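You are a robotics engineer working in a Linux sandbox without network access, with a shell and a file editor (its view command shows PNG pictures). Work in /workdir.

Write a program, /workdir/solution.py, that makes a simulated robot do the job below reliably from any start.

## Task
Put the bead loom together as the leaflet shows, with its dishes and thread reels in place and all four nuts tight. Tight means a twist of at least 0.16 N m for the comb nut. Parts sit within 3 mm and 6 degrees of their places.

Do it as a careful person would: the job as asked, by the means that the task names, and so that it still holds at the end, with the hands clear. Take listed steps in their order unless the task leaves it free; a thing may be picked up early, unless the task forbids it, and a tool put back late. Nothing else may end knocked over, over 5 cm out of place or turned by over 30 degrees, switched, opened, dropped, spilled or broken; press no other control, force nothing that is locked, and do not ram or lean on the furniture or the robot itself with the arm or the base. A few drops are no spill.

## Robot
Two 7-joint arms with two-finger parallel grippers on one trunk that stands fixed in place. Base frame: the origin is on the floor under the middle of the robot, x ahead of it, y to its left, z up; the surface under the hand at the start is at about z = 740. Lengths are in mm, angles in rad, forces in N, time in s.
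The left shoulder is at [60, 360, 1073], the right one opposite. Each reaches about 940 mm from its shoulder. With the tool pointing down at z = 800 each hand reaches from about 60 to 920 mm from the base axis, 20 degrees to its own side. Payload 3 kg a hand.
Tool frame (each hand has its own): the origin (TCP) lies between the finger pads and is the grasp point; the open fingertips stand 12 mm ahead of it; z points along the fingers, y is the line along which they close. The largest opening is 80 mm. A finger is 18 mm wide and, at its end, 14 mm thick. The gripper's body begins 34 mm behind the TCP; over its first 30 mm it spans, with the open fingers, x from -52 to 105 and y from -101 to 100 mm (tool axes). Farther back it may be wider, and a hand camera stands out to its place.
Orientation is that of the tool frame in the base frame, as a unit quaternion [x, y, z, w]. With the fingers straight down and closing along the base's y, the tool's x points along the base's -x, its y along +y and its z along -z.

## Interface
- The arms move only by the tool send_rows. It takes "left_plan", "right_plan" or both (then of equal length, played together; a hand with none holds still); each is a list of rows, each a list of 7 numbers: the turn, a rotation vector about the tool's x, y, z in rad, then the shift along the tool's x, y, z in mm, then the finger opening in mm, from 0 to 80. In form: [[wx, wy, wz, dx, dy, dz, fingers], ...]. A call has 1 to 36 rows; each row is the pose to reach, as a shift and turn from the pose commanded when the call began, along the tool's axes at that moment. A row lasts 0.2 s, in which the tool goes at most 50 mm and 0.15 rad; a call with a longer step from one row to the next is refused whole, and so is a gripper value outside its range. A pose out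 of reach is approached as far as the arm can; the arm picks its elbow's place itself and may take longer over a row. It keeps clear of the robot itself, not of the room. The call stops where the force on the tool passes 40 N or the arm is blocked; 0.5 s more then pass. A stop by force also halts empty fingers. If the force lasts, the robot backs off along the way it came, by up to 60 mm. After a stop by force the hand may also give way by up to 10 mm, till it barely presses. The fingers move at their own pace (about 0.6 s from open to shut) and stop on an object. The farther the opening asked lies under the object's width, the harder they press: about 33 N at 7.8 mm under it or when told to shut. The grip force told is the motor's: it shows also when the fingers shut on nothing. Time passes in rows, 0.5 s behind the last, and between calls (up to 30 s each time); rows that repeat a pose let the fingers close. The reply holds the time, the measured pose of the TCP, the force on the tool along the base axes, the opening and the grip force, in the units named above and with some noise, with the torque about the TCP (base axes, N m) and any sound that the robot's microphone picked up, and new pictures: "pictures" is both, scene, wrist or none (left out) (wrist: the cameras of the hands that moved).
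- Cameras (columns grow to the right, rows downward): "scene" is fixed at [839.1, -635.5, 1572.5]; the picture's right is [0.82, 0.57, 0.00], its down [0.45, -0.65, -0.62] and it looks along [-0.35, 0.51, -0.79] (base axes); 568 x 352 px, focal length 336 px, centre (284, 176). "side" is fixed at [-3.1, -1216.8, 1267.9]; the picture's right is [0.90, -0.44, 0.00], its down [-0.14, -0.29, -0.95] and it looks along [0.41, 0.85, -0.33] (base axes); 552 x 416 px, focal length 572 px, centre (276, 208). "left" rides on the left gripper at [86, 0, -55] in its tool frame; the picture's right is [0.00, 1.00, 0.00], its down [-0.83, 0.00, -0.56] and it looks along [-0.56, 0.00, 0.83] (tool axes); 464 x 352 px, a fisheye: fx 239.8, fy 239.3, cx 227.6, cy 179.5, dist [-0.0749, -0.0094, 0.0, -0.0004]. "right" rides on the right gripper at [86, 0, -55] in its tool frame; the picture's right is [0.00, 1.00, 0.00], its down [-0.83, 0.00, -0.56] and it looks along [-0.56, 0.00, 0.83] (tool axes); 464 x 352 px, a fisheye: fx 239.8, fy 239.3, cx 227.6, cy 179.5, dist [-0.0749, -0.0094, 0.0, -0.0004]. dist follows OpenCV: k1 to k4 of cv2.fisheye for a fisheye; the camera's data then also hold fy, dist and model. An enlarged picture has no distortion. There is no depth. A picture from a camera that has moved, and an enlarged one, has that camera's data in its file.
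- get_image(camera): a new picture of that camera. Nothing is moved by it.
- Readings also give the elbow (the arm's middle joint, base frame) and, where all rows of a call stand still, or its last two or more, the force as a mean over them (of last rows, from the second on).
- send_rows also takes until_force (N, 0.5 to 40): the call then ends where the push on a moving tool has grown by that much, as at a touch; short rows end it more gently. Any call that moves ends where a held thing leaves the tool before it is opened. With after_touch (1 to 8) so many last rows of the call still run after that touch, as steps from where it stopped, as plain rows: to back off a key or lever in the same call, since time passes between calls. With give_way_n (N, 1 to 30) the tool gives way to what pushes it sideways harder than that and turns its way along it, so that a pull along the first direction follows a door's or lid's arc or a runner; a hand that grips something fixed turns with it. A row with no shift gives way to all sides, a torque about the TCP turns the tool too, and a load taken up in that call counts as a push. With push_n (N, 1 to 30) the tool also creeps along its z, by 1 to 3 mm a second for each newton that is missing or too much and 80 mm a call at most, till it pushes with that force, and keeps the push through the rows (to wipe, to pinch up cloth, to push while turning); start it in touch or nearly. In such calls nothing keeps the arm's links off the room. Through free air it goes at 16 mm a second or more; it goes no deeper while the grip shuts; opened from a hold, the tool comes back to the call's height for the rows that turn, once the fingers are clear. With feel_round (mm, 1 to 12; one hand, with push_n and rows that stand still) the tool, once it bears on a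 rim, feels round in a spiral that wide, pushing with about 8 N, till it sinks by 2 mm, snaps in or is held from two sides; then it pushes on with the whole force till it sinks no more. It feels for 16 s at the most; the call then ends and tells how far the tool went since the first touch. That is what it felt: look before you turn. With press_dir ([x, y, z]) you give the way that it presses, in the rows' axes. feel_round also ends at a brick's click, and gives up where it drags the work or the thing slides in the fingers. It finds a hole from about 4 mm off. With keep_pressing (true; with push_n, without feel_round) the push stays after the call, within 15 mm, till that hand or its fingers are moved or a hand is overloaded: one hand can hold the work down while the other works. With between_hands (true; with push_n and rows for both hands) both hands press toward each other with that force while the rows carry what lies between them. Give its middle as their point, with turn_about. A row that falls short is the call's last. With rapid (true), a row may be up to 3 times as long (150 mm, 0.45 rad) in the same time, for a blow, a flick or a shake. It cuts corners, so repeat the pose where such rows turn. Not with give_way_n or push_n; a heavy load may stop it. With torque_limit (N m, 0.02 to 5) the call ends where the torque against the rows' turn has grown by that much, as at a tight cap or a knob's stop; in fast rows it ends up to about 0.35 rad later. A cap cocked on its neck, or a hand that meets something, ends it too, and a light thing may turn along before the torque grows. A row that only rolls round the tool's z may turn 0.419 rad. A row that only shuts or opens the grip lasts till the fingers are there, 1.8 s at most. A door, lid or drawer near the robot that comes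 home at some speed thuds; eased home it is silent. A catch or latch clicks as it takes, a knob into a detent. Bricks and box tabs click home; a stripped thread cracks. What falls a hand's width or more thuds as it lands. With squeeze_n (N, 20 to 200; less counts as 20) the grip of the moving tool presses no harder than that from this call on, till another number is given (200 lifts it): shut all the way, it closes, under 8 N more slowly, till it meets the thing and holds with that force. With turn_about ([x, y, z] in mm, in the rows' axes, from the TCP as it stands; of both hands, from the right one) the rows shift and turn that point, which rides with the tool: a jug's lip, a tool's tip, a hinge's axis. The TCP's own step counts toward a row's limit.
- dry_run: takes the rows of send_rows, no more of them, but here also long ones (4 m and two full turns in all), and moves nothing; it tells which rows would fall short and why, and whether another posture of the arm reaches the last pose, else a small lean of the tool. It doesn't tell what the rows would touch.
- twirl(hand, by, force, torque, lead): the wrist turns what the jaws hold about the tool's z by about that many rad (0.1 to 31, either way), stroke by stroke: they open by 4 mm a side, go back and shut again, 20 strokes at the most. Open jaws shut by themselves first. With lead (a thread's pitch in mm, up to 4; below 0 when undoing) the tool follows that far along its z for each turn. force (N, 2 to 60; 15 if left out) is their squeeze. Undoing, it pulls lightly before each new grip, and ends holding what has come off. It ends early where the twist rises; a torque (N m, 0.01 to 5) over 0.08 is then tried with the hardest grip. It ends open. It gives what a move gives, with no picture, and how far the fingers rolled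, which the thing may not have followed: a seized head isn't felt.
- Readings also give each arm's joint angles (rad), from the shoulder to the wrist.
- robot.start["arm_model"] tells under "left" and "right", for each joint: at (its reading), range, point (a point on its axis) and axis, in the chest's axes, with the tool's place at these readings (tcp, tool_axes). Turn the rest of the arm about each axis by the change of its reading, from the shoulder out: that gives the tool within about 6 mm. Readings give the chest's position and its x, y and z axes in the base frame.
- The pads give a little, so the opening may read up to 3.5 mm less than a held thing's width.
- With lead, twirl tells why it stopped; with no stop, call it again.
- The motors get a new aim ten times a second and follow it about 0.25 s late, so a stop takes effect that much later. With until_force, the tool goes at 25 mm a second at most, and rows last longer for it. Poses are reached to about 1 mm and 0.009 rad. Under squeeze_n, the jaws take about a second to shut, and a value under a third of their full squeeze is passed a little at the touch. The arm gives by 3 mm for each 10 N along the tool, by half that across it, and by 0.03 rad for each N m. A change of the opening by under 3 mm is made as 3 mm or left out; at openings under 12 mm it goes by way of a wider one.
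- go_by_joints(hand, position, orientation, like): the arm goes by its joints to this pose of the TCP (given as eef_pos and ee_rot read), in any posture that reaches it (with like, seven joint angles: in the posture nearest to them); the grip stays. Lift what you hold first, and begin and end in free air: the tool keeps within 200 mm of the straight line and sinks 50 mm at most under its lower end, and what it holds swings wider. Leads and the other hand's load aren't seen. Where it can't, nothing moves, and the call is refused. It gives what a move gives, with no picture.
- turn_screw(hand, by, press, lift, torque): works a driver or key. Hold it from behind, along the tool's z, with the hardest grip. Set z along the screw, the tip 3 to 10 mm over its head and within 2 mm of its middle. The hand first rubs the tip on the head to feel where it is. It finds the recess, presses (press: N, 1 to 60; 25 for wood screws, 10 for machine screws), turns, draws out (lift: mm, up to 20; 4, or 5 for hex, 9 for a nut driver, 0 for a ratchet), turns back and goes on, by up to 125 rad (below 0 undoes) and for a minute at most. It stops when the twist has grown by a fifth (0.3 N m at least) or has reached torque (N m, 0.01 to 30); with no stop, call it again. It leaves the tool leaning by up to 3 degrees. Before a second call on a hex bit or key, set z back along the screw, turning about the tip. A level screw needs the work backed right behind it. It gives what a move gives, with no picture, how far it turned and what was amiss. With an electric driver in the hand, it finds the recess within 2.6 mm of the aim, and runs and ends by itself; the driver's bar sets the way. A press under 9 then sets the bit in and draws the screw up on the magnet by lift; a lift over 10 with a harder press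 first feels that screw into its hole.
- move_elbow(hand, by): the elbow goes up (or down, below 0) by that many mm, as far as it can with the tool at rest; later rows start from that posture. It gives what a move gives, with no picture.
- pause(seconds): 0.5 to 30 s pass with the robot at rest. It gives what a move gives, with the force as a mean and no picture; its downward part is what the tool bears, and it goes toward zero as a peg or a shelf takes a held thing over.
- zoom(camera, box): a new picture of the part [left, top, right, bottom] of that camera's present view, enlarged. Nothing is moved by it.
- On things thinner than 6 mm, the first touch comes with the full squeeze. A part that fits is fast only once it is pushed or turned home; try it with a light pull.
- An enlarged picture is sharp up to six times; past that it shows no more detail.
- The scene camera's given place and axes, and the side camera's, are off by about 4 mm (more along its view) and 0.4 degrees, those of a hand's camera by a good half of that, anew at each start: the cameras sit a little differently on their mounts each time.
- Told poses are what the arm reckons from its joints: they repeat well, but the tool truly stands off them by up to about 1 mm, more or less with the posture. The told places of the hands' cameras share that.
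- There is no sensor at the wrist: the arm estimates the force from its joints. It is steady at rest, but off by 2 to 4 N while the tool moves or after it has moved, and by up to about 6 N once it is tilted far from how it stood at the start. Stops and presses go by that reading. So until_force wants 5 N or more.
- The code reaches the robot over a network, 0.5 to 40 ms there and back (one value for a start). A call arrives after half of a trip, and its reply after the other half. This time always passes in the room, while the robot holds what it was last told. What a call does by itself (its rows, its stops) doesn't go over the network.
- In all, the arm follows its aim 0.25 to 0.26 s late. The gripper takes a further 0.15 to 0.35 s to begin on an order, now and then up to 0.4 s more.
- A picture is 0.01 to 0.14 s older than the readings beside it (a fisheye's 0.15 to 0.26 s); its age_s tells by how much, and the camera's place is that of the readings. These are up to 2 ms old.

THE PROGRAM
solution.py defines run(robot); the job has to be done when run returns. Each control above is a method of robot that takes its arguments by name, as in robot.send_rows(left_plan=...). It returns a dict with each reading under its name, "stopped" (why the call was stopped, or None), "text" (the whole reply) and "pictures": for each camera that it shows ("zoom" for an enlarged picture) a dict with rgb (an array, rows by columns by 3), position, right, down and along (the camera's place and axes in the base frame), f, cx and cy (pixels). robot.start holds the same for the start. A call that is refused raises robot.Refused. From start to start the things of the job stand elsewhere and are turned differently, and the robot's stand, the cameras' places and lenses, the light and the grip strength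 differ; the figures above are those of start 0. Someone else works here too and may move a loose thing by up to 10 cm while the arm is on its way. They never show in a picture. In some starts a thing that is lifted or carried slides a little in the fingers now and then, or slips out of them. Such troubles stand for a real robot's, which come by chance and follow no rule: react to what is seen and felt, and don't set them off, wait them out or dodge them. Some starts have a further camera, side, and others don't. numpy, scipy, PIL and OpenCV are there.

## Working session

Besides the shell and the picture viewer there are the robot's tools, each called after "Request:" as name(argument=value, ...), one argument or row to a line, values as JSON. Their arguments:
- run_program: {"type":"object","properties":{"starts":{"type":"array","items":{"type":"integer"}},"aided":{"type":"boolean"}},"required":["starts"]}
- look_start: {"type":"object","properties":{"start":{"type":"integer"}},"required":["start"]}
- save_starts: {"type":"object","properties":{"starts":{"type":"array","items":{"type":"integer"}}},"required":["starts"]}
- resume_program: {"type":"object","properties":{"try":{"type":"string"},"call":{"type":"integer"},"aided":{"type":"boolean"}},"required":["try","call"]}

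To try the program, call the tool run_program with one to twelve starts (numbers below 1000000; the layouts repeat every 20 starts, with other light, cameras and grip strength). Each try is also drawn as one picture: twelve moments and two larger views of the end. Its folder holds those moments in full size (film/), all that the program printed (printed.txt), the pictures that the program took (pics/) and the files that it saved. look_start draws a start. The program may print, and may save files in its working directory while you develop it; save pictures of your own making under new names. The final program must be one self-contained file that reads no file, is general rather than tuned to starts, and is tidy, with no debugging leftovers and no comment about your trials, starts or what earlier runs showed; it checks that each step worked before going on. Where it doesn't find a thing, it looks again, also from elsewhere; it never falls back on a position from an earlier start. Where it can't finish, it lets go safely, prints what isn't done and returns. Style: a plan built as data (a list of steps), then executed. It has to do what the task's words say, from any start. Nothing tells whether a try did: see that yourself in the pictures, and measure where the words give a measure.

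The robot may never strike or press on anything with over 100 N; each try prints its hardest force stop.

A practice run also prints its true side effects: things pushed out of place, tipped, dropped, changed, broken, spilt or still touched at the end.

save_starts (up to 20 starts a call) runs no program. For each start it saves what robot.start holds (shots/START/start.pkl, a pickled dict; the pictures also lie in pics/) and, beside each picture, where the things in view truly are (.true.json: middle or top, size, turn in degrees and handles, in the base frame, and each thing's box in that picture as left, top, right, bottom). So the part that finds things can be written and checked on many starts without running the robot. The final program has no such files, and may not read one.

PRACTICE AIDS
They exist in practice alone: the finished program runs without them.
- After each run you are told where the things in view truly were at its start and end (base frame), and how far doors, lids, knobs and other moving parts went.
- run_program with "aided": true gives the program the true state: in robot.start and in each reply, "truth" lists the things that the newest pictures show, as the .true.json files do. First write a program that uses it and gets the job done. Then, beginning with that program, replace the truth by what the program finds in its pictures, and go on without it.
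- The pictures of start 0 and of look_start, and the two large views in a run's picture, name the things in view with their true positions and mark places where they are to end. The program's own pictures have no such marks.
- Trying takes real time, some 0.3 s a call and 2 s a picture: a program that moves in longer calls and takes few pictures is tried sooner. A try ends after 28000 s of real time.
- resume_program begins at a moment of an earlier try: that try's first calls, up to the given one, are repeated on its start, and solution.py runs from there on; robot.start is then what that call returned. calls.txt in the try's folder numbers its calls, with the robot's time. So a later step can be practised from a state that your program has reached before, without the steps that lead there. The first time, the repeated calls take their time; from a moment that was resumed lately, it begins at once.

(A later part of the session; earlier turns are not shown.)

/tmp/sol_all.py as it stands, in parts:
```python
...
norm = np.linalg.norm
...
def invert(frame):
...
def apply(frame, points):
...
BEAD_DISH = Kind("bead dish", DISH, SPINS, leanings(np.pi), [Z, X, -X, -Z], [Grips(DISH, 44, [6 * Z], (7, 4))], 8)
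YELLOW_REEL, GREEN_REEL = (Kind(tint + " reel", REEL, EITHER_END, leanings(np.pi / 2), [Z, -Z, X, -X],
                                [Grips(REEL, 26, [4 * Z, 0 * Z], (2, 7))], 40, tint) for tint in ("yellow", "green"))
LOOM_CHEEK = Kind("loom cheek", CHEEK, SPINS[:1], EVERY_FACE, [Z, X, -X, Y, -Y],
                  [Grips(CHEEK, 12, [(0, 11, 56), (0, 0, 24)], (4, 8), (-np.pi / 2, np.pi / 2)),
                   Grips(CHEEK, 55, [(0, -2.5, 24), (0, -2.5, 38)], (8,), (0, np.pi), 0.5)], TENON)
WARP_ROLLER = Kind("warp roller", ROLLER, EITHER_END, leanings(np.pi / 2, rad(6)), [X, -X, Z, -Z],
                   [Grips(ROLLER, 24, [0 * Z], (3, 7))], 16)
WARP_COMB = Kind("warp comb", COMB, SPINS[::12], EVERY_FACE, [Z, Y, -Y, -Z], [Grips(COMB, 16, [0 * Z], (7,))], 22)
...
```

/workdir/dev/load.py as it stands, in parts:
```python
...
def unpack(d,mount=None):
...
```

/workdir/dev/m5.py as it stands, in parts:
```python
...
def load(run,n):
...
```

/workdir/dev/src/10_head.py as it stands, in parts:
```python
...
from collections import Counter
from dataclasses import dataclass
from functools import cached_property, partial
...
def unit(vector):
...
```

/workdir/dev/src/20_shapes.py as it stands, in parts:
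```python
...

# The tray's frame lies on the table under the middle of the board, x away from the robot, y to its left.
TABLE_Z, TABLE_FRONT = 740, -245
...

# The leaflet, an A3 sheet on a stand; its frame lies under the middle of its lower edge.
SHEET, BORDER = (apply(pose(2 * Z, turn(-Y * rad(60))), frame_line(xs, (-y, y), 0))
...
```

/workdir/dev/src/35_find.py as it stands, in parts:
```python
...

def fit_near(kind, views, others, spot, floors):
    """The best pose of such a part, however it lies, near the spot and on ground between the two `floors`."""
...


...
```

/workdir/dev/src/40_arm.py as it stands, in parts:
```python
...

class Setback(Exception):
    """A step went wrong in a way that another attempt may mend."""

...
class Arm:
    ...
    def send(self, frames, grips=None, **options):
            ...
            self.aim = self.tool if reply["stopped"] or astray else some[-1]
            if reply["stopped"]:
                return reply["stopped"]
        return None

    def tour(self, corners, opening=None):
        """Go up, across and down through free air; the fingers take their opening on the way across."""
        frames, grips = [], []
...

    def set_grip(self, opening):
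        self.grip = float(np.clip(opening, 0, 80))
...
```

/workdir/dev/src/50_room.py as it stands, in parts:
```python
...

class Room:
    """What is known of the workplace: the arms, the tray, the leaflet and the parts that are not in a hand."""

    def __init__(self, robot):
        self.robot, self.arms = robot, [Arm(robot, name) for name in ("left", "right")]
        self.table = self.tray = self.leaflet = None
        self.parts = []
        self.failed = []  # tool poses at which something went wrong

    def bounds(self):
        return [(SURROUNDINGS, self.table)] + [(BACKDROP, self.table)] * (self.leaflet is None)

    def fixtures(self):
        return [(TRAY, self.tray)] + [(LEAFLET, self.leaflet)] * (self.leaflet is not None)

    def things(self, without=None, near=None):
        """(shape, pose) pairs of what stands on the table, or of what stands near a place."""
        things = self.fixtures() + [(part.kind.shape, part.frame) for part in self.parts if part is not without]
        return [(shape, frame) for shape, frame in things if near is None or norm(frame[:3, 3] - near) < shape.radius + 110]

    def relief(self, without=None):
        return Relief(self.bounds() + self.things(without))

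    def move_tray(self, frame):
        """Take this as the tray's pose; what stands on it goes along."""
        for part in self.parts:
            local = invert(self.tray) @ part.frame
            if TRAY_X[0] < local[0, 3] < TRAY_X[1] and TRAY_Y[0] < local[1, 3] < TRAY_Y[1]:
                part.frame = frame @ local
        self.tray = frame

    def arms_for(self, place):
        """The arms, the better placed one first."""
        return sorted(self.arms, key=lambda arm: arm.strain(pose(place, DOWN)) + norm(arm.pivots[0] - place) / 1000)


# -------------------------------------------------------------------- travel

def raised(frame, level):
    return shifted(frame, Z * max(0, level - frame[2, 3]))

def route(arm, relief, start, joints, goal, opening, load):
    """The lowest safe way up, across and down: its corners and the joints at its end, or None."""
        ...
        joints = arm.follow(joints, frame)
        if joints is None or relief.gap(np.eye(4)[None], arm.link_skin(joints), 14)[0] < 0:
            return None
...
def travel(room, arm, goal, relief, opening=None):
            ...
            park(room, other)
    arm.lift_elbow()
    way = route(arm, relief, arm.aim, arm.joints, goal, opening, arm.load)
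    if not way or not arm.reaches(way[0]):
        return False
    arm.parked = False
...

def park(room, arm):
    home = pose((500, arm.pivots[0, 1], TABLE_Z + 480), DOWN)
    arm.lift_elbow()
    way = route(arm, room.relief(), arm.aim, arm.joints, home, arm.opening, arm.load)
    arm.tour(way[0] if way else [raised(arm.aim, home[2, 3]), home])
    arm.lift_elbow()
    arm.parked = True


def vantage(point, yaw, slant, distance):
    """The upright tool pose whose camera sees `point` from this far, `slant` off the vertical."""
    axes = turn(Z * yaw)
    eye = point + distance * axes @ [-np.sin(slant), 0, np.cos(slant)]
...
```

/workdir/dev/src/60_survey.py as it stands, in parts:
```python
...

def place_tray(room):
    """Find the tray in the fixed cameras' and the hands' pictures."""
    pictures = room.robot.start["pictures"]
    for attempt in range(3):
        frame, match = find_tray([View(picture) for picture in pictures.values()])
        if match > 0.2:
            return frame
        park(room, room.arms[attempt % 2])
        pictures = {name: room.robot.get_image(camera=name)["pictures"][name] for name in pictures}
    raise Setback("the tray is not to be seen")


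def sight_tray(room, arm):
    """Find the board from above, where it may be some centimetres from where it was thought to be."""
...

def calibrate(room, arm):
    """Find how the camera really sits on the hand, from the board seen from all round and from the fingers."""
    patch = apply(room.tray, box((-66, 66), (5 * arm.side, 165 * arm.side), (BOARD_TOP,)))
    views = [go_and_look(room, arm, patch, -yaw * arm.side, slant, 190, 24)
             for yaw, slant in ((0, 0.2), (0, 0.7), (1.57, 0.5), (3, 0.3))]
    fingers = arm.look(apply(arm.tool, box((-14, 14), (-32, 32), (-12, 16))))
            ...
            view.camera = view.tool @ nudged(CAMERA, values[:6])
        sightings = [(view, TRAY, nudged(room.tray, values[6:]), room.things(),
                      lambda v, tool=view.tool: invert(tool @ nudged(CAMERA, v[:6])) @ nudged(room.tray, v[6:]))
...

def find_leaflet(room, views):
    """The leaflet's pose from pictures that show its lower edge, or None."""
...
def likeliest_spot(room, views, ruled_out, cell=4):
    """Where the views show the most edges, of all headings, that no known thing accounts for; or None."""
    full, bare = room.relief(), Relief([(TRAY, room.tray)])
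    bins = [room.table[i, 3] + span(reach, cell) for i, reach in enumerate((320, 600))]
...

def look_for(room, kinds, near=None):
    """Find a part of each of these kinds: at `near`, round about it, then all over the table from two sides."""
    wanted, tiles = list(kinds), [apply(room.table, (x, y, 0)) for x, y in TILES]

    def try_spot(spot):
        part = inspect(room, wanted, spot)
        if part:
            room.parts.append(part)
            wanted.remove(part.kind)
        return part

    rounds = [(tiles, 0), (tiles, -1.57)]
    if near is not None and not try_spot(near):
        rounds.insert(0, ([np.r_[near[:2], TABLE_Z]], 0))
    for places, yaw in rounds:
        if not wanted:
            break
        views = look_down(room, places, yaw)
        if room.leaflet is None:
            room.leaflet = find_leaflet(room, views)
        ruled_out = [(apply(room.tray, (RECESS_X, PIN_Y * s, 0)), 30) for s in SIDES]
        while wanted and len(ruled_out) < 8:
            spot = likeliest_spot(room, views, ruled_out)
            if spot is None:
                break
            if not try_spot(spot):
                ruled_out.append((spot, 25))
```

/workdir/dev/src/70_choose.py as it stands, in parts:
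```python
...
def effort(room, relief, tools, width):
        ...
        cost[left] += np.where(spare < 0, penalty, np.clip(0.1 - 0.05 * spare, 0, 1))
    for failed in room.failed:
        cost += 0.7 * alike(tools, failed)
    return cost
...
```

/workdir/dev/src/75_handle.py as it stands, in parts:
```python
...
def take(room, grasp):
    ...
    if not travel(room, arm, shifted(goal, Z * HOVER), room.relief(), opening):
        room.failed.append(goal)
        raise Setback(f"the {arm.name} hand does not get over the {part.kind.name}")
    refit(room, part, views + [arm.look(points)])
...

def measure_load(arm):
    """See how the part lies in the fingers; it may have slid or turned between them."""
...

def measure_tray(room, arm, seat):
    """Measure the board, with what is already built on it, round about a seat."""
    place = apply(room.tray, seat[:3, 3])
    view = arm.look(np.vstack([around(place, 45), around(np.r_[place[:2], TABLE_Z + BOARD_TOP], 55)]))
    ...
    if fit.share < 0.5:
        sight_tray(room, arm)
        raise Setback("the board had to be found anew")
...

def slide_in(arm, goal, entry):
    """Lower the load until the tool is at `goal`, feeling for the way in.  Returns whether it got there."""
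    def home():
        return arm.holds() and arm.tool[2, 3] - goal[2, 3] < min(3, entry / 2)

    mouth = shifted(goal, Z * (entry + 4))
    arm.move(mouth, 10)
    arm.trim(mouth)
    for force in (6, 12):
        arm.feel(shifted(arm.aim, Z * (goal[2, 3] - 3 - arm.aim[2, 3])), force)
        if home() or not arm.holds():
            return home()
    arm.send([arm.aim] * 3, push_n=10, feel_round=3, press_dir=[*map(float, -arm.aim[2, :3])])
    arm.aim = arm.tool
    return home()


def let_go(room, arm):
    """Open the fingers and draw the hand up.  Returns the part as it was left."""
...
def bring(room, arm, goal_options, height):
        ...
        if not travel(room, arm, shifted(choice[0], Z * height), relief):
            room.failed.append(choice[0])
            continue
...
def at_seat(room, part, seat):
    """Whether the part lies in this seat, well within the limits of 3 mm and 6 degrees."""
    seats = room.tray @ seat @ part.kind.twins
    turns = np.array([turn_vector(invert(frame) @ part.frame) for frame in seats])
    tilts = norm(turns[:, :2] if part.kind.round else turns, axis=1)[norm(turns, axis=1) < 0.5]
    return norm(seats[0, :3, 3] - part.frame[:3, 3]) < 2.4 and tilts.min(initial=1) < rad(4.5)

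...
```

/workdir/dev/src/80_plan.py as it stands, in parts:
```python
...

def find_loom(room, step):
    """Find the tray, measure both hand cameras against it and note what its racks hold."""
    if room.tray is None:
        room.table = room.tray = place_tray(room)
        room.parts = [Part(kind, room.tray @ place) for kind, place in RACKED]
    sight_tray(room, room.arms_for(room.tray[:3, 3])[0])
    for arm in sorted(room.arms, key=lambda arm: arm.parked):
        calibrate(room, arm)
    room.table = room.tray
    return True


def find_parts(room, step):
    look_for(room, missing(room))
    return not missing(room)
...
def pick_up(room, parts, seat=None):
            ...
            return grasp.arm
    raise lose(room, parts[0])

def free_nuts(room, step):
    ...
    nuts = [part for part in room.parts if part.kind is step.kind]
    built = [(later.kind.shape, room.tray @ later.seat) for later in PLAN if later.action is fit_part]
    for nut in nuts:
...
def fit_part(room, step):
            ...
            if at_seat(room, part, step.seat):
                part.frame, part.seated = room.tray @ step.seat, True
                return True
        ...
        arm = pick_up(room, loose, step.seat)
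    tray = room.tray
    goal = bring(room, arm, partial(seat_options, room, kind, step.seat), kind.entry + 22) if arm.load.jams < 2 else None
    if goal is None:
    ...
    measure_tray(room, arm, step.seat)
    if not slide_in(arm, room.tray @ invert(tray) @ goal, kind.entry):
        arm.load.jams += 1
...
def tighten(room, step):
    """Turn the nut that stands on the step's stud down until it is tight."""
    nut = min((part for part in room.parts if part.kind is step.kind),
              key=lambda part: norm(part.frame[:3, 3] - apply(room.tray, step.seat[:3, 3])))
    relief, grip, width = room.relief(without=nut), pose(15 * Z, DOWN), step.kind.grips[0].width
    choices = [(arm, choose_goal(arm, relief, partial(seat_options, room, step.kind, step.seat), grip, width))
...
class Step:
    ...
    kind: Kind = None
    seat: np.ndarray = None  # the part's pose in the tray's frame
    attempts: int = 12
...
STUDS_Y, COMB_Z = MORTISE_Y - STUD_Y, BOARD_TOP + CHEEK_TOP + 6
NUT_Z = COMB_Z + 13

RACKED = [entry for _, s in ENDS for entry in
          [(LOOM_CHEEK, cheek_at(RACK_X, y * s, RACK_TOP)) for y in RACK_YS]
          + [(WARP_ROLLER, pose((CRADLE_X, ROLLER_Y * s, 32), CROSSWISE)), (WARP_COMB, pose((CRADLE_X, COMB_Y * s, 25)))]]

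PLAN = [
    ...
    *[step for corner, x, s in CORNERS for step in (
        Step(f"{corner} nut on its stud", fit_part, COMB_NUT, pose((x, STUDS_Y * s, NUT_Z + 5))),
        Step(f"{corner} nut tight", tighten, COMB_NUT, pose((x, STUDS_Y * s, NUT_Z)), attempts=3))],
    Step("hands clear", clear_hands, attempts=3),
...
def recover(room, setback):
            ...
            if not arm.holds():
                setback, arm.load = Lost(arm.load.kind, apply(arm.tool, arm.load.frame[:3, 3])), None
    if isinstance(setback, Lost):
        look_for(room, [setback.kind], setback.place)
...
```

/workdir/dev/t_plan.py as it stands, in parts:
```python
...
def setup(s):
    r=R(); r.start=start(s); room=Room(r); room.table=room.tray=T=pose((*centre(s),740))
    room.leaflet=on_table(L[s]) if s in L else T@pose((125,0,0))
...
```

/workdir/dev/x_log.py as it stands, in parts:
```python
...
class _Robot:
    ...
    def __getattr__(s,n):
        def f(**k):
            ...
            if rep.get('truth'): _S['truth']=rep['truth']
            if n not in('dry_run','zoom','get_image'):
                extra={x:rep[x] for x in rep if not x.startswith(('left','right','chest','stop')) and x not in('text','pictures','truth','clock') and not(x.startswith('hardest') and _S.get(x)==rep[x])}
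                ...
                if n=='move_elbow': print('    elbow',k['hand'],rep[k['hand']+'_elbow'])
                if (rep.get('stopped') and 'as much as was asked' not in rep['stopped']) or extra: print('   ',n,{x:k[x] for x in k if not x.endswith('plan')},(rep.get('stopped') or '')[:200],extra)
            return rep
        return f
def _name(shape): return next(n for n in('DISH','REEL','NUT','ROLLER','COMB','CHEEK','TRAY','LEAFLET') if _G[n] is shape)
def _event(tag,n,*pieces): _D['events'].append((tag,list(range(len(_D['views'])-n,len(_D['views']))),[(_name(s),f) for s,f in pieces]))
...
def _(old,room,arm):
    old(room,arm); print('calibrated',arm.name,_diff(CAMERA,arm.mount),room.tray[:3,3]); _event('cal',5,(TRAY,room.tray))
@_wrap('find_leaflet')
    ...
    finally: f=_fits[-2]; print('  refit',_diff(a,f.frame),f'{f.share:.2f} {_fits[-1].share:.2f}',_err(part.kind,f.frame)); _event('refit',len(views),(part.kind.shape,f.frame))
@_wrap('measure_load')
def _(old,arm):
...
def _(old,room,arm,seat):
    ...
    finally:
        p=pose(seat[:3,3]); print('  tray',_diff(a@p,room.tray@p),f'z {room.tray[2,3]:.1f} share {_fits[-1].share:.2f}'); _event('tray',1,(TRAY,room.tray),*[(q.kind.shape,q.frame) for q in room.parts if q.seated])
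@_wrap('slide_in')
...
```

```bash
cd /workdir; grep -e identify runs/014_start5/log.txt | head -12 | cut -c1-160; cd dev; rm -f ../v/a.png; cat > t_hand.py <<'E'
from load import *; from sol import *
KINDS={'DISH':BEAD_DISH,'REEL':YELLOW_REEL,'NUT':COMB_NUT,'ROLLER':WARP_ROLLER,'COMB':WARP_COMB,'CHEEK':LOOM_CHEEK}
def hands(run):
    D=pickle.load(open(f'runs/{run}/out.pkl','rb'))
    for tag,idx,pieces in D['events']:
        if tag=='hand':
            d=D['views'][idx[0]]; name,frame=pieces[0]; k=KINDS[name]
            T=[t for t in d['truth'] if t['name'].split()[-1]==k.name.split()[-1]]
            off={'CHEEK':(0,-2.5,36),'COMB':(0,0,2.75)}.get(name,(0,0,0))
            t=min(T,key=lambda t:norm(apply(frame,off)-t['centre'])) if T else None
            yield idx[0],d,k,frame,t,off
if __name__=='__main__':
    ims=[]
    for i,d,k,frame,t,off in hands('014_start5'):
        if i in(49,50,60,61,63):
            B=invert(d['tool']); print(i,k.name,'before',apply(B@d['before'],off),'true',apply(B,t['centre']),'fit',apply(B@frame,off),'g',-d['tool'][2,:3],t['tilt'],t.get('turn'),d['opening'])
            v=unpack(d); ims.append(draw(v,[(k.shape,frame)],str(i),420))
    mont(ims,3)
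E
python t_hand.py
```

```text
  100.8 #87 v20   identify [322.6 185.3 752. ] bead dish 0.66 [336.64 180.35 759.98] tilt 30 TRUE-err [ 0.64 -0.65 -0.02] tilt 29
  111.8 #91 v21   identify [336.64 180.35 759.98] bead dish 0.73 [336.63 180.45 759.7 ] tilt 29 TRUE-err [ 0.63 -0.55 -0.3 ] tilt 29
  131.0 #99 v23   identify [398.6  17.3 764. ] bead dish 0.83 [405.93  10.21 763.47] tilt 0 TRUE-err [-0.07  0.21  0.47] tilt 0
  150.5 #109 v25   identify [326.6 269.3 752. ] green reel 0.84 [323.58 265.02 755.79] tilt 0 TRUE-err [-0.42  0.02 -0.21] tilt 0
  165.0 #117 v27   identify [ 542.6 -218.7  764. ] comb nut 0.78 [ 540.59 -216.93  759.41] tilt 0 TRUE-err [-0.41  0.07  0.41] tilt 0
  181.1 #125 v29   identify [ 366.6 -294.7  764. ] yellow reel 0.85 [ 364.72 -296.98  767.95] tilt 0 TRUE-err [-0.28  0.02 -0.05] tilt 0
  199.3 #134 v31   identify [454.6 193.3 764. ] comb nut 0.32 [446.01 216.59 764.23] tilt 76 TRUE-err [ 0.01 91.59  5.23] tilt 0
  207.2 #142 v33   identify [406.6 133.3 764. ] comb nut 0.74 [403.47 134.16 759.98] tilt 0 TRUE-err [-0.53  0.16  0.98] tilt 0
  215.4 #150 v35   identify [506.6 161.3 788. ] comb nut 0.41 [503.12 162.78 787.34] tilt 94 TRUE-err [57.12 37.78 28.34] tilt 0
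  228.1 #159 v37   identify [366.6 -82.7 764. ] comb nut 0.85 [358.85 -80.98 758.84] tilt 0 TRUE-err [-0.15  0.02 -0.16] tilt 0
  241.9 #168 v39   identify [586.6 157.3 788. ] comb nut 0.57 [586.99 175.82 764.13] tilt 106 TRUE-err [140.99  50.82   5.13] tilt 0
  251.2 #172 v40   identify [586.99 175.82 764.13] comb nut 0.58 [583.32 191.31 763.74] tilt 75 TRUE-err [137.32  66.31   4.74] tilt 0
49 bead dish before [ 0.56  0.   13.01] true [ 0.4  -0.46 16.5 ] fit [-2.26  0.08 17.72] g [0. 0. 1.] 0 None 41.8
50 bead dish before [-2.26  0.08 17.72] true [ 0.36 -0.37 16.11] fit [-2.22  0.09 17.64] g [-0.03 -0.    1.  ] 2 None 41.8
60 yellow reel before [ 0.41 -0.    5.76] true [ 2.32 -0.18 18.76] fit [ 4.53 -0.04 14.99] g [ 0.12 -0.    0.99] 1 None 25.4
61 yellow reel before [ 4.53 -0.04 14.99] true [ 2.15 -0.24 19.62] fit [ 4.61 -0.01 15.13] g [-0.22 -0.    0.98] 20 None 25.4
63 yellow reel before [ 4.61 -0.01 15.13] true [ 0.4  -0.09 18.43] fit [ 0.09 -0.11 18.04] g [-0.22 -0.    0.98] 10 None 25.0
```

View /workdir/v/a.png

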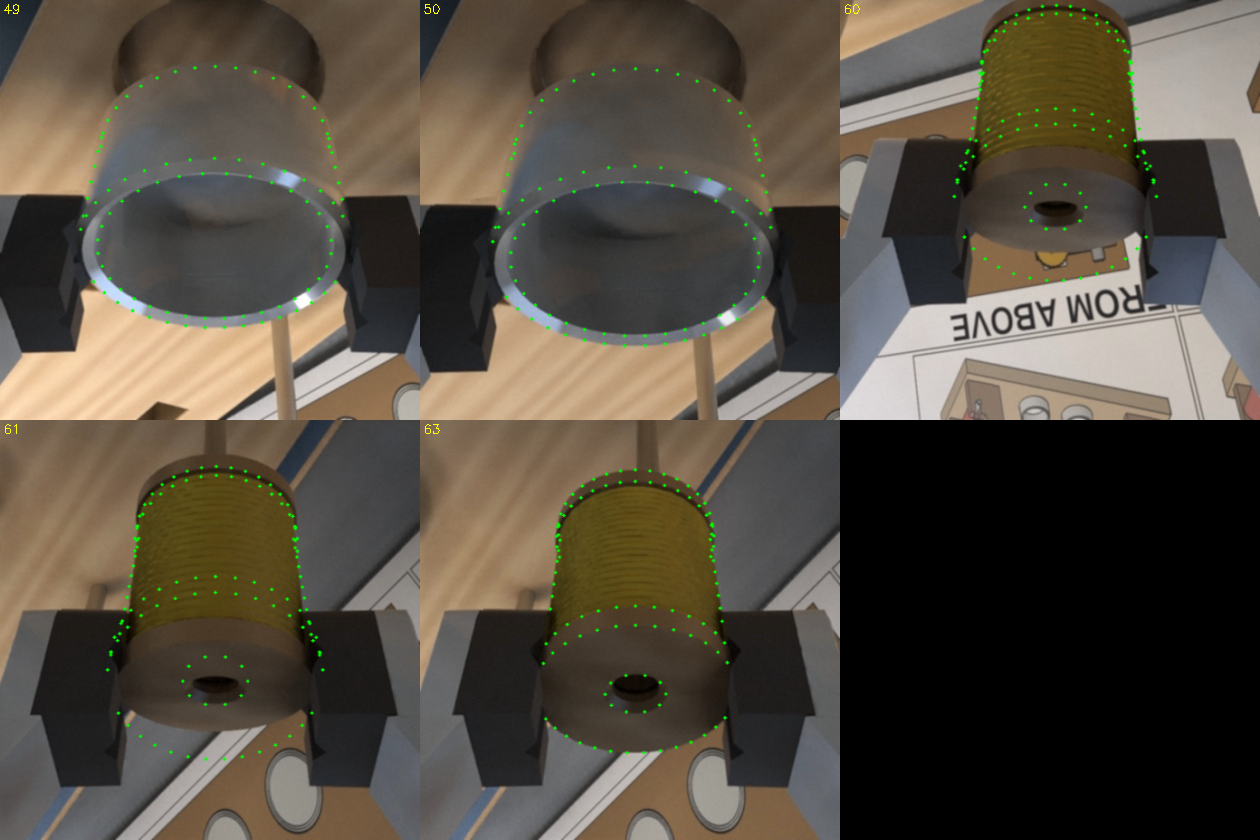

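```bash
cd /workdir; cp -r dev/src dev/src_014; cat > dev/ed.py <<'E'
import re
def sub(f,a,b,n=1):
    p='/workdir/dev/'+('src/' if f[0].isdigit() else '')+f; s=open(p).read(); assert s.count(a)==n or (n==0 and a in s),(f,a,s.count(a)); open(p,'w').write(s.replace(a,b))
def put(f,name,new):
    """replace a top-level def/class (or method) by name"""
    p='/workdir/dev/src/'+f; s=open(p).read()
    m=re.search(r'^( *)(def|class) '+name+r'\b.*\n(?:(?:\1[ \t].*)?\n)*',s,re.M); assert m,(f,name)
    tail=m.group(0)[len(m.group(0).rstrip('\n')):]
    open(p,'w').write(s[:m.start()]+(new.strip('\n')+tail if new else '')+s[m.end():])
E
cd dev; python - <<'E'
from ed import *
# ---- shapes
s=open('src/20_shapes.py').read()
a=s.index("# The tray's frame lies"); b=s.index("# The leaflet, an A3")
s=s[:a]+'''# The tray, a mat with racks, and the loom's board, which lies loose on it, both have their frame on the
# table under the middle of the board, with x away from the robot and y to its left.
TABLE_Z, TABLE_FRONT = 740, -245
MAT, RACK_TOP, BOARD_TOP, RECESS_FLOOR, PIN_TOP = 12, 32, 36, 29, 76
TRAY_X, TRAY_Y = (-200, 80), (-370, 370)
MORTISE_X, MORTISE_Y, RECESS_X, PIN_X, PIN_Y = 42, 125, -22, 38, 34
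RACK_X, RACK_YS, CRADLE_X, ROLLER_Y, COMB_Y = 35, (215, 315), -120, 255, 195
RECESSES = [(RECESS_X, PIN_Y * s, BOARD_TOP) for s in SIDES]
MORTISES = [(MORTISE_X * t, MORTISE_Y * s, BOARD_TOP) for s in SIDES for t in SIDES]
RACK_SLOTS = [(RACK_X, y * s, RACK_TOP) for s in SIDES for y in RACK_YS]
TRAY = Shape([box(TRAY_X, TRAY_Y, (0, MAT))]
             + [solid * [1, s, 1] for s in SIDES for solid in
                [box((15, 55), (181, 349), (MAT, RACK_TOP))]
                + [box((x - 4, x + 4), ys, (MAT, top)) for x in (-140, -100)
                   for ys, top in (((182, 208), 19), ((236, 274), 20), ((236, 242.5), 32), ((267.5, 274), 32))]])
BOARD = Shape([box((-62, 62), (-160, 160), (MAT, BOARD_TOP))]
              + [drum(2.5, (BOARD_TOP, PIN_TOP), (PIN_X, PIN_Y * s)) for s in SIDES],
              [frame_line((-62, 62), (-160, 160), BOARD_TOP)] + [ring(22.8, 0) + at for at in RECESSES]
              + [frame_line((-6.4, 6.4), (-15.4, 15.4), 0) + at for at in MORTISES],
              [(2.5, (BOARD_TOP + 2, PIN_TOP - 2), (PIN_X, PIN_Y * s)) for s in SIDES], spacing=4)

'''+s[b:]
open('src/20_shapes.py','w').write(s)

# ---- arm
sub('40_arm.py','''            if reply["stopped"]:
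                return reply["stopped"]
        return None
''','''            if reply["stopped"]:
                return reply["stopped"]
            if first + 36 < len(frames) and norm(self.tool[:3, 3] - some[-1][:3, 3]) > 10:
                return "it fell short"
        return None
''')
sub('40_arm.py','''    def set_grip(self''','''    def go_home(self):
        """From high in free air, go by the joints into the posture of rest."""
        home = self.forward(HOME_JOINTS)[0]
        reply = self.read(self.robot.go_by_joints(
            hand=self.name, position=home[:3, 3].tolist(), like=HOME_JOINTS.tolist(),
            orientation=Rotation.from_matrix(home[:3, :3]).as_quat().tolist()))
        self.aim = self.tool
        self.arrive(reply["stopped"], home)

    def set_grip(self''')
sub('40_arm.py','''class Setback(''','''HOME_JOINTS = np.array([0.1, -0.35, 0, 1.9, 0, np.pi - 1.55, 0.1])  # elbow up, hand high and out of the other's way


class Setback(''')

# ---- room
put('50_room.py','Room','''
class Room:
    """What is known of the workplace: the arms, the tray, the board, the leaflet and the parts not in a hand."""

    def __init__(self, robot):
        self.robot, self.arms = robot, [Arm(robot, name) for name in ("left", "right")]
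        self.tray = self.board = self.leaflet = None
        self.parts = []
        self.failed = []  # tool poses at which something went wrong, each with the cost of trying it again

    def bounds(self):
        return [(SURROUNDINGS, self.tray)] + [(BACKDROP, self.tray)] * (self.leaflet is None)

    def fixtures(self):
        return [(TRAY, self.tray), (BOARD, self.board)] + [(LEAFLET, self.leaflet)] * (self.leaflet is not None)

    def things(self, without=None, near=None):
        """(shape, pose) pairs of what stands on the table, or of what stands near a place."""
        things = self.fixtures() + [(part.kind.shape, part.frame) for part in self.parts if part is not without]
        return [(shape, frame) for shape, frame in things if near is None or norm(frame[:3, 3] - near) < shape.radius + 110]

    def relief(self, without=None):
        return Relief(self.bounds() + self.things(without))

    def ground(self):
        """The relief of the bare tray and board."""
        return Relief(self.fixtures()[:2])

    def move_board(self, frame):
        """Take this as the board's pose; what is built on it goes along."""
        for part in self.parts:
            if part.seated:
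                part.frame = frame @ invert(self.board) @ part.frame
        self.board = frame

    def arms_for(self, place):
        """The arms, the better placed one first."""
        return sorted(self.arms, key=lambda arm: arm.strain(pose(place, DOWN)) + norm(arm.pivots[0] - place) / 1000)
''')
sub('50_room.py','''        if joints is None or relief.gap(np.eye(4)[None], arm.link_skin(joints), 14)[0] < 0:''','''        if joints is None or cramped(arm, relief, joints):''')
sub('50_room.py','''def route(''','''def cramped(arm, relief, joints):
    """Whether the wrist or the forearm comes too near to something in this posture."""
    points = arm.link_skin(joints)
    return (points[:, 2] < relief.under(points, 14)).any()


def route(''')
sub('50_room.py','''    arm.lift_elbow()
    way = route(arm, relief, arm.aim, arm.joints, goal''','''    arm.lift_elbow()
    if cramped(arm, relief, arm.joints):
        park(room, arm)
    way = route(arm, relief, arm.aim, arm.joints, goal''')
put('50_room.py','park','''
def park(room, arm):
    """Take the hand up high, by a way that keeps the elbow off the wall, and from there home."""
    relief, high = room.relief(), TABLE_Z + 420
    arm.lift_elbow()
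    stops = [pose((520, y * arm.side, high), DOWN) for y in (300, 200, 100, 0)]
    ways = (route(arm, relief, arm.aim, arm.joints, stop, arm.opening, arm.load) for stop in stops)
    way = next((way for way in ways if way and arm.reaches(way[0])), None)
    arm.tour(way[0] if way else [raised(arm.aim, high - 60)])
    arm.go_home()
    arm.parked = True
''')

# ---- survey
put('60_survey.py','place_tray','''
def place_tray(room):
    """Find the tray in the fixed cameras' and the hands' pictures."""
    pictures = room.robot.start["pictures"]
    for arm in room.arms + [None]:
        frame, match = find_tray([View(picture) for picture in pictures.values()])
        if match > 0.2:
            return frame
        if arm:
            arm.go_home()
            pictures = {name: room.robot.get_image(camera=name)["pictures"][name] for name in pictures}
    raise Setback("the tray is not to be seen")
''')
put('60_survey.py','sight_tray','''
def sight_board(room, arm):
    """The board's pose as seen from above; it may be some centimetres from where it was thought to be."""
    for yaw, reach, spin in ((0, 40, 0.12), (-arm.side, 100, 0.3)):
        view = go_and_look(room, arm, apply(room.board, box((-100, 100), (-200, 200), (BOARD_TOP,))), yaw, 0.3, 340)
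        frames = [nudged(room.board, [x, y, 0, 0, 0, a]) for x, y, a in grid(span(reach, 20), span(reach, 20), span(spin, 0.015))]
        fit = best(refine(BOARD, frame, [view], room.things()[2:], (8, 8, 5, 0.005, 0.005, 0.05), (5, 4, 3, 2, 1))
                   for frame in search(BOARD, [view], (), frames, grid(span(10, 2), span(10, 2), [0]), 4, 2))
        if fit.share > 0.5:
            return on_table(fit.frame)
    raise Setback("the board is not to be seen")
''')
s=open('src/60_survey.py').read()
a=s.index('def calibrate'); b=s.index('def find_leaflet')
c=s[a:b].replace('room.tray','room.board').replace('view, TRAY,','view, BOARD,').replace('room.move_tray(on_table(nudged(room.board, values[6:])))','return on_table(nudged(room.board, values[6:]))').replace('''"""Find how the camera really sits on the hand, from the board seen from all round and from the fingers."""''','''"""Find how the camera really sits on the hand, from the board seen from all round and from the fingers.

    Returns the board's pose.
    """''')
s=(s[:a]+c+s[b:]).replace('room.table','room.tray').replace('Relief([(TRAY, room.tray)])','room.ground()')
open('src/60_survey.py','w').write(s)
put('60_survey.py','inspect','''
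def inspect(room, kinds, spot, aloft=False):
    """Look at the spot closely.  Returns the part of one of these kinds that lies there, or None.

    The part is sought on the ground or, with `aloft`, at about the spot's own height.
    """
    reach, ground = 20 + max(1.3 * kind.shape.radius for kind in kinds), room.ground()
    if aloft:
        floors = spot[2] - 20, spot[2] + 4
    else:
        floors = ground.under(spot, -24) - 4, min(ground.under(spot, 24), TABLE_Z + BOARD_TOP)
        spot = np.r_[spot[:2], ground.under(spot) + 12]
    for arm in room.arms_for(spot):
        try:
            views = [go_and_look(room, arm, around(spot, reach), 0, slant, 100 + reach) for slant in (0.15, 0.8)]
            kind, fit = identify(kinds, views, room.things(near=spot), spot, floors)
            if 0.5 < fit.share < 0.72:
                spot = fit.frame[:3, 3]
                views.append(go_and_look(room, arm, around(spot, reach - 15), -1.57 * arm.side, 0.7, 100 + reach))
                kind, fit = identify(kinds, views, room.things(near=spot), spot, floors)
            return Part(kind, fit.frame) if fit.share > CLEAR_FIT else None
        except Setback:
            continue
    return None
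''')
put('60_survey.py','look_for','''
def look_for(room, kinds, near=None):
    """Find a part of each of these kinds: at `near`, round about it, then all over the table from two sides."""
    wanted, tiles = list(kinds), [apply(room.tray, (x, y, 0)) for x, y in TILES]
    hollows = [(place, 30) for place in apply(room.board, RECESSES)]
    hollows += [(place, 20) for place in [*apply(room.board, MORTISES), *apply(room.tray, RACK_SLOTS)]]

    def try_spot(spot, aloft=False):
        part = inspect(room, wanted, spot, aloft)
        if part:
            room.parts.append(part)
            wanted.remove(part.kind)
        return part

    rounds = [(tiles, 0, hollows), (tiles, -1.57, hollows), (tiles, 0.6, [])]
    if near is not None and not (near[2] > TABLE_Z + BOARD_TOP + 28 and try_spot(near, True) or try_spot(near)):
        rounds.insert(0, ([np.r_[near[:2], TABLE_Z]], 0, hollows))
    for places, yaw, ruled_out in rounds:
        if not wanted:
            break
        views, misses = look_down(room, places, yaw), []
        if room.leaflet is None:
            room.leaflet = find_leaflet(room, views)
        while wanted and len(misses) < 1 + len(places) // 2:
            spot = likeliest_spot(room, views, ruled_out + misses)
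            if spot is None:
                break
            if not try_spot(spot):
                misses.append((spot, 25))
''')

# ---- find
put('35_find.py','fit_near','''
def could_lie(shape, frame, relief):
    """Whether a part could lie like this: borne by something, and not sunk into it."""
    points = apply(frame, shape.skin)
    return (points[:, 2] < relief.under(points, 2) + 4).any() and (points[:, 2] < relief.under(points) - 4).mean() < 0.4


def fit_near(kind, views, others, spot, floors):
    """The best pose of such a part, however it lies, near the spot and on ground between the two `floors`."""
    def likeliest(fits):
        return max(fits, key=lambda fit: fit.evidence + 10 * could_lie(shape, fit.frame, relief))

    shape, cell, relief = kind.shape, max(2.4, kind.shape.radius / 15), Relief(others)
    frames = [pose((*spot[:2], floors[0] - (shape.corners @ axes[2]).min()), axes) for axes in kind.attitudes]
    rough = grid(span(9 * cell, cell), span(9 * cell, cell), np.arange(0, floors[1] - floors[0] + 4.1, 4))
    fits = [refine(shape, frame, views, others, reaches=(2 * cell, 3, 2, 1.5, 1, 0.6))
            for frame in search(shape, views, others, frames, rough, 4, cell)]
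    frames = [pose(likeliest(fits).frame[:3, 3], axes) for axes in kind.attitudes]
    fine = grid(span(2 * cell, cell / 2), span(2 * cell, cell / 2), span(4, 2))
    fits += [refine(shape, frame, views, others) for frame in search(shape, views, others, frames, fine, 4, cell / 2)]
    fit = levelled(kind, likeliest(fits), views, others)
    return Fit(fit.frame, fit.support * could_lie(shape, fit.frame, relief))
''')

# ---- choose
sub('70_choose.py','''    for failed in room.failed:
        cost += 0.7 * alike(tools, failed)''','''    for failed, penalty in room.failed:
        cost[alike(tools, failed)] += penalty''')
sub('70_choose.py','room.tray @ seat @','room.board @ seat @')

# ---- handle
sub('75_handle.py','''        room.failed.append(goal)
        raise Setback''','''        room.failed.append((goal, np.inf))
        raise Setback''')
sub('75_handle.py','''        room.failed.append(goal)
        arm.set_grip''','''        room.failed.append((goal, 0.7))
        arm.set_grip''')
sub('75_handle.py','room.failed.append(choice[0])','room.failed.append((choice[0], np.inf))')
put('75_handle.py','fit_load','') if 'def fit_load' in open('src/75_handle.py').read() else None
put('75_handle.py','measure_load','''
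def fit_between_pads(shape, frame, view):
    """The pose of a held part that was at `frame`: as it was, slid downwards, or slid and turned in any way."""
    closing = view.tool[:3, 1]
    down, ray = (unit(way - closing * (way @ closing)) for way in (-Z, frame[:3, 3] - view.eye))
    axes = np.c_[np.cross(closing, down), closing, down]

    def fitted(frames, sideways, downwards, spin):
        return best(refine(shape, start, [view], (), (sideways, 0.3, downwards, 0.004, spin, 0.004), (1.5, 1, 0.6), axes)
                    for start in frames)

    tries = [nudged(frame, np.r_[ray * depth, closing * spin]) for depth, spin in grid(np.arange(-9, 22, 3), span(0.7, 0.07))]
    fits = [(fitted([frame], 0.4, 0.4, 0.006), 0),
            (fitted([shifted(frame, down * depth) for depth in np.arange(1, 24, 1.5)], 0.4, 1, 0.01), 0.3),
            (fitted(search(shape, [view], (), tries, np.outer(span(18, 0.5), np.cross(closing, ray)), 12), 2, 2, 0.07), 0.9)]
    return max(fits, key=lambda entry: entry[0].evidence - entry[1])[0]


def measure_load(arm):
    """See how the part lies in the fingers.  Returns whether that is clear."""
    load, shape = arm.load, arm.load.kind.shape
    points = apply(arm.tool @ load.frame, shape.corners * (1 + 8 / shape.radius))
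    view = arm.look(np.vstack([points, points - 12 * Z]))
    if not arm.holds():
        raise Setback(f"the {load.kind.name} is no longer in the fingers")
    view.blockers = arm.hand()
    fit = fit_between_pads(shape, arm.tool @ load.frame, view)
    load.frame = invert(arm.tool) @ fit.frame
    return fit.share > 0.55
''')
put('75_handle.py','measure_tray','''
def fit_board(room, view, place):
    """The board's pose, from it and what is built on it round about a place: nearly as it was, or pushed aside."""
    frame, others = on_table(room.board), room.things(near=place)
    riders = [(part.kind.shape, invert(room.board) @ part.frame) for part in room.parts
              if part.seated and norm(part.frame[:3, 3] - place) < 130]
    kept = refine(BOARD, frame, [view], others, (2, 2, 0.5, 0.001, 0.001, 0.002), (2.5, 1.5, 1, 0.6), riders=riders)
    pushed = best(refine(BOARD, shifted(frame, by), [view], others, (4, 4, 0.5, 0.001, 0.001, 0.03), riders=riders)
                  for by in grid(span(4, 4), span(4, 4), [0]))
    return pushed if pushed.evidence > kept.evidence + 0.6 else kept


def measure_board(room, arm, seat):
    place = apply(room.board, seat[:3, 3])
    view = arm.look(np.vstack([around(place, 45), around(np.r_[place[:2], TABLE_Z + BOARD_TOP], 55)]))
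    fit = fit_board(room, view, place)
    if fit.share < 0.5:
        room.move_board(sight_board(room, arm))
        raise Setback("the board had to be found anew")
    room.move_board(fit.frame)
''')
put('75_handle.py','slide_in','''
def slide_in(arm, goal, entry):
    """Lower the load until the tool is at `goal`; after a jam, feel for the way in.  Returns whether it got there."""
    def home():
        return arm.holds() and arm.tool[2, 3] - goal[2, 3] < min(3, entry / 2)

    mouth = shifted(goal, Z * (entry + 4))
    arm.move(mouth, 10)
    arm.trim(mouth)
    for force in (6, 10):
        arm.feel(shifted(arm.aim, Z * (goal[2, 3] - 3 - arm.aim[2, 3])), force)
        if home() or not arm.holds():
            return home()
    if arm.load.jams:
        arm.send([arm.aim] * 3, push_n=8, feel_round=2, press_dir=[*map(float, -arm.aim[2, :3])])
        arm.aim = arm.tool
    return home()
''')
s=open('src/75_handle.py').read().replace('room.tray @ seat','room.board @ seat').replace('< 2.4 and','< 2.7 and'); open('src/75_handle.py','w').write(s)

# ---- plan
put('80_plan.py','find_loom','''
def find_loom(room, step):
    """Find the tray with the board on it, measure both hand cameras against that and note what the racks hold."""
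    def lay_out(frame):
        room.tray = room.board = frame
        room.parts = [Part(kind, frame @ place) for kind, place in RACKED]

    if room.tray is None:
        lay_out(place_tray(room))
    lay_out(sight_board(room, room.arms_for(room.tray[:3, 3])[0]))
    for arm in sorted(room.arms, key=lambda arm: arm.parked):
        lay_out(calibrate(room, arm))
    return True
''')
sub('80_plan.py','''    raise lose(room, parts[0])''','''    room.failed.clear()
    raise lose(room, parts[0])''')
s=open('src/80_plan.py').read()
for a,b in(('room.tray @ later','room.board @ later'),('room.tray @ step','room.board @ step'),('tray = room.tray\n','board = room.board\n'),('room.tray @ invert(tray)','room.board @ invert(board)'),('measure_tray','measure_board'),('arm.load.jams < 2','arm.load.jams < 3'),("pose in the tray's frame","pose in the board's frame")):
    assert a in s,a; s=s.replace(a,b)
open('src/80_plan.py','w').write(s)
sub('80_plan.py','''    nut = min((part for part in room.parts if part.kind is step.kind),
              key=lambda part: norm(part.frame[:3, 3] - apply(room.tray, step.seat[:3, 3])))
''','''    nut = next((part for part in room.parts if part.kind is step.kind
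                and norm(part.frame[:3, 3] - apply(room.board, step.seat[:3, 3])) < NUT_RISE + 3), None)
    if nut is None:
        fit_part(room, replace(step, seat=shifted(step.seat, Z * NUT_RISE)))
        return False
''')
sub('80_plan.py','    nut.frame = room.board @ step.seat\n','    nut.frame, nut.seated = room.board @ step.seat, True\n')
sub('80_plan.py','NUT_Z + 5','NUT_Z + NUT_RISE')
sub('80_plan.py','NUT_Z = COMB_Z + 13','NUT_Z, NUT_RISE = COMB_Z + 13, 5  # a nut when it is tight, and how much higher its thread takes')
sub('80_plan.py',', NUT_Z)), attempts=3))]',', NUT_Z)), attempts=6))]')
sub('10_head.py','import dataclass','import dataclass, replace')
sub('80_plan.py','''RACKED = [entry for _, s in ENDS for entry in
          [(LOOM_CHEEK, cheek_at(RACK_X, y * s, RACK_TOP)) for y in RACK_YS]
          + [(WARP_ROLLER, pose((CRADLE_X, ROLLER_Y * s, 32), CROSSWISE)), (WARP_COMB, pose((CRADLE_X, COMB_Y * s, 25)))]]
''','''RACKED = [*[(LOOM_CHEEK, cheek_at(*slot)) for slot in RACK_SLOTS],
          *[(WARP_ROLLER, pose((CRADLE_X, ROLLER_Y * s, 32), CROSSWISE)) for s in SIDES],
          *[(WARP_COMB, pose((CRADLE_X, COMB_Y * s, 25))) for s in SIDES]]
''')
sub('80_plan.py','''                setback, arm.load = Lost(arm.load.kind, apply(arm.tool, arm.load.frame[:3, 3])), None
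''','''                place = apply(arm.tool, arm.load.frame[:3, 3])
                place[2] = min(place[2], room.relief().under(place, 10))
                setback, arm.load = Lost(arm.load.kind, place), None
''')
# ---- dev wrappers
s=open('x_log.py').read()
s=s.replace("'TRAY','LEAFLET'","'BOARD','LEAFLET'").replace("old(room,arm); print('calibrated',arm.name,_diff(CAMERA,arm.mount),room.tray[:3,3]); _event('cal',5,(TRAY,room.tray))","f=old(room,arm); print('calibrated',arm.name,_diff(CAMERA,arm.mount),f[:3,3]); _event('cal',5,(BOARD,f)); return f")
s=s.replace('room.tray','room.board').replace('room.table','room.tray').replace('(TRAY,','(BOARD,').replace('measure_tray','measure_board')
a=s.index("@_wrap('measure_load')"); b=s.index("@_wrap('measure_board')")
s=s[:a]+'''@_wrap('fit_between_pads')
def _(old,*a):
    f=_S['fit']=old(*a); return f
@_wrap('fit_board')
def _(old,room,view,place):
    f=_S['fit']=old(room,view,place); _D['views'][-1].update(board=room.board,place=place,parts=[(p.kind.name,p.frame,p.seated) for p in room.parts],tray=room.tray,load=[(a.load.kind.name,a.load.frame) for a in room.arms if a.load]); return f
@_wrap('measure_load')
def _(old,arm):
    a=arm.load.frame; r=old(arm); k=arm.load.kind
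    print('  inhand',_diff(a,arm.load.frame),f"{_S['fit'].share:.2f}",_err(k,arm.tool@arm.load.frame)); _event('hand',1,(k.shape,arm.tool@arm.load.frame)); _D['views'][-1]['before']=arm.tool@a; _D['views'][-1]['truth']=_S['truth']; return r
'''+s[b:]
s=s.replace("share {_fits[-1].share:.2f}'); _event('tray'","share {_S[\"fit\"].share:.2f}'); _event('tray'")
s=s.replace("            if n not in('dry_run'","            if n=='dry_run' and 'fall short' in rep['text']: print('    dry:',rep['text'][:200].replace('\\n',' '))\n            if n not in('dry_run'")
s=s.replace("if (rep.get('stopped') and","extra={x:v for x,v in extra.items() if x not in('went by joints',)}\n                if (rep.get('stopped') and")
open('x_log.py','w').write(s)
sub('x_fast.py','room.tray','room.board')
sub('t_plan.py','room.table=room.tray=T','room.board=room.tray=T')
E
cd ..; python dev/build.py dev/x_log.py; python -m pyflakes solution.py 2>&1 | head; grep -n "room.table\|move_tray\|sight_tray" dev/src/*; cd dev; cat > t_hand2.py <<'E'
from t_hand import *
import glob,time
from multiprocessing import Pool
def one(run):
    out=[]
    for i,d,k,frame,t,off in hands(run):
        if t is None: continue
        v=unpack(d); t0=time.time(); f=fit_between_pads(k.shape,d['before'],v)
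        out.append((run,i,k.name,f.share,apply(f.frame,off)-t['centre'],f.frame[:3,3]-d['before'][:3,3],np.degrees(norm(turn_vector(invert(f.frame)@d['before']))),time.time()-t0))
    return out
with Pool(2) as p: R=sum(p.map(one,[r[5:] for r in sorted(glob.glob('runs/014_*'))]),[])
print(len(R),'min share',np.sort([r[3] for r in R])[:6],'time',np.mean([r[-1] for r in R]))
for r in R:
    if norm(r[5])>0.9 or r[3]<0.66: print(*r[:3],f'{r[3]:.2f}',r[4],r[5],f'{r[6]:.1f}')
print([Arm(type('R',(),{'start':start(0)}),n).forward(HOME_JOINTS)[0][:3].round(2).tolist() for n in('left','right')])
E
OMP_NUM_THREADS=1 python t_hand2.py
```

```text
python3.13: No module named pyflakes
128 min share [0.64 0.7  0.71 0.71 0.71 0.71] time 0.5023261196911335
014_start11 42 bead dish 0.64 [ 0.05  0.32 -0.68] [-0.17  0.13 -0.21] 0.1
014_start12 111 warp roller 0.82 [-0.05  0.59  0.31] [-0.74  0.    2.15] 1.0
014_start3 89 warp roller 0.81 [0.56 0.56 0.97] [-0.66  0.06  1.73] 0.8
014_start5 49 bead dish 0.71 [0.31 0.41 0.43] [ 0.    0.04 -3.06] 0.0
014_start5 50 bead dish 0.72 [0.26 0.42 0.1 ] [-1.41  2.42  1.78] 1.8
014_start5 60 yellow reel 0.87 [ 0.47 -0.14 -0.44] [  0.11  -0.11 -13.57] 0.2
014_start5 61 yellow reel 0.84 [ 0.39 -0.22  0.28] [ 0.9  -1.46 -4.75] 19.7
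014_start5 63 yellow reel 0.83 [ 0.13 -0.3   0.38] [ 1.77 -3.27 -3.75] 8.9
[[[-1.0, -0.0, 0.0, 496.88], [-0.0, 1.0, -0.0, 316.35], [-0.0, -0.0, -1.0, 1281.5]], [[-1.0, -0.0, 0.0, 497.13], [-0.0, 1.0, 0.0, -315.87], [-0.0, 0.0, -1.0, 1281.58]]]
```

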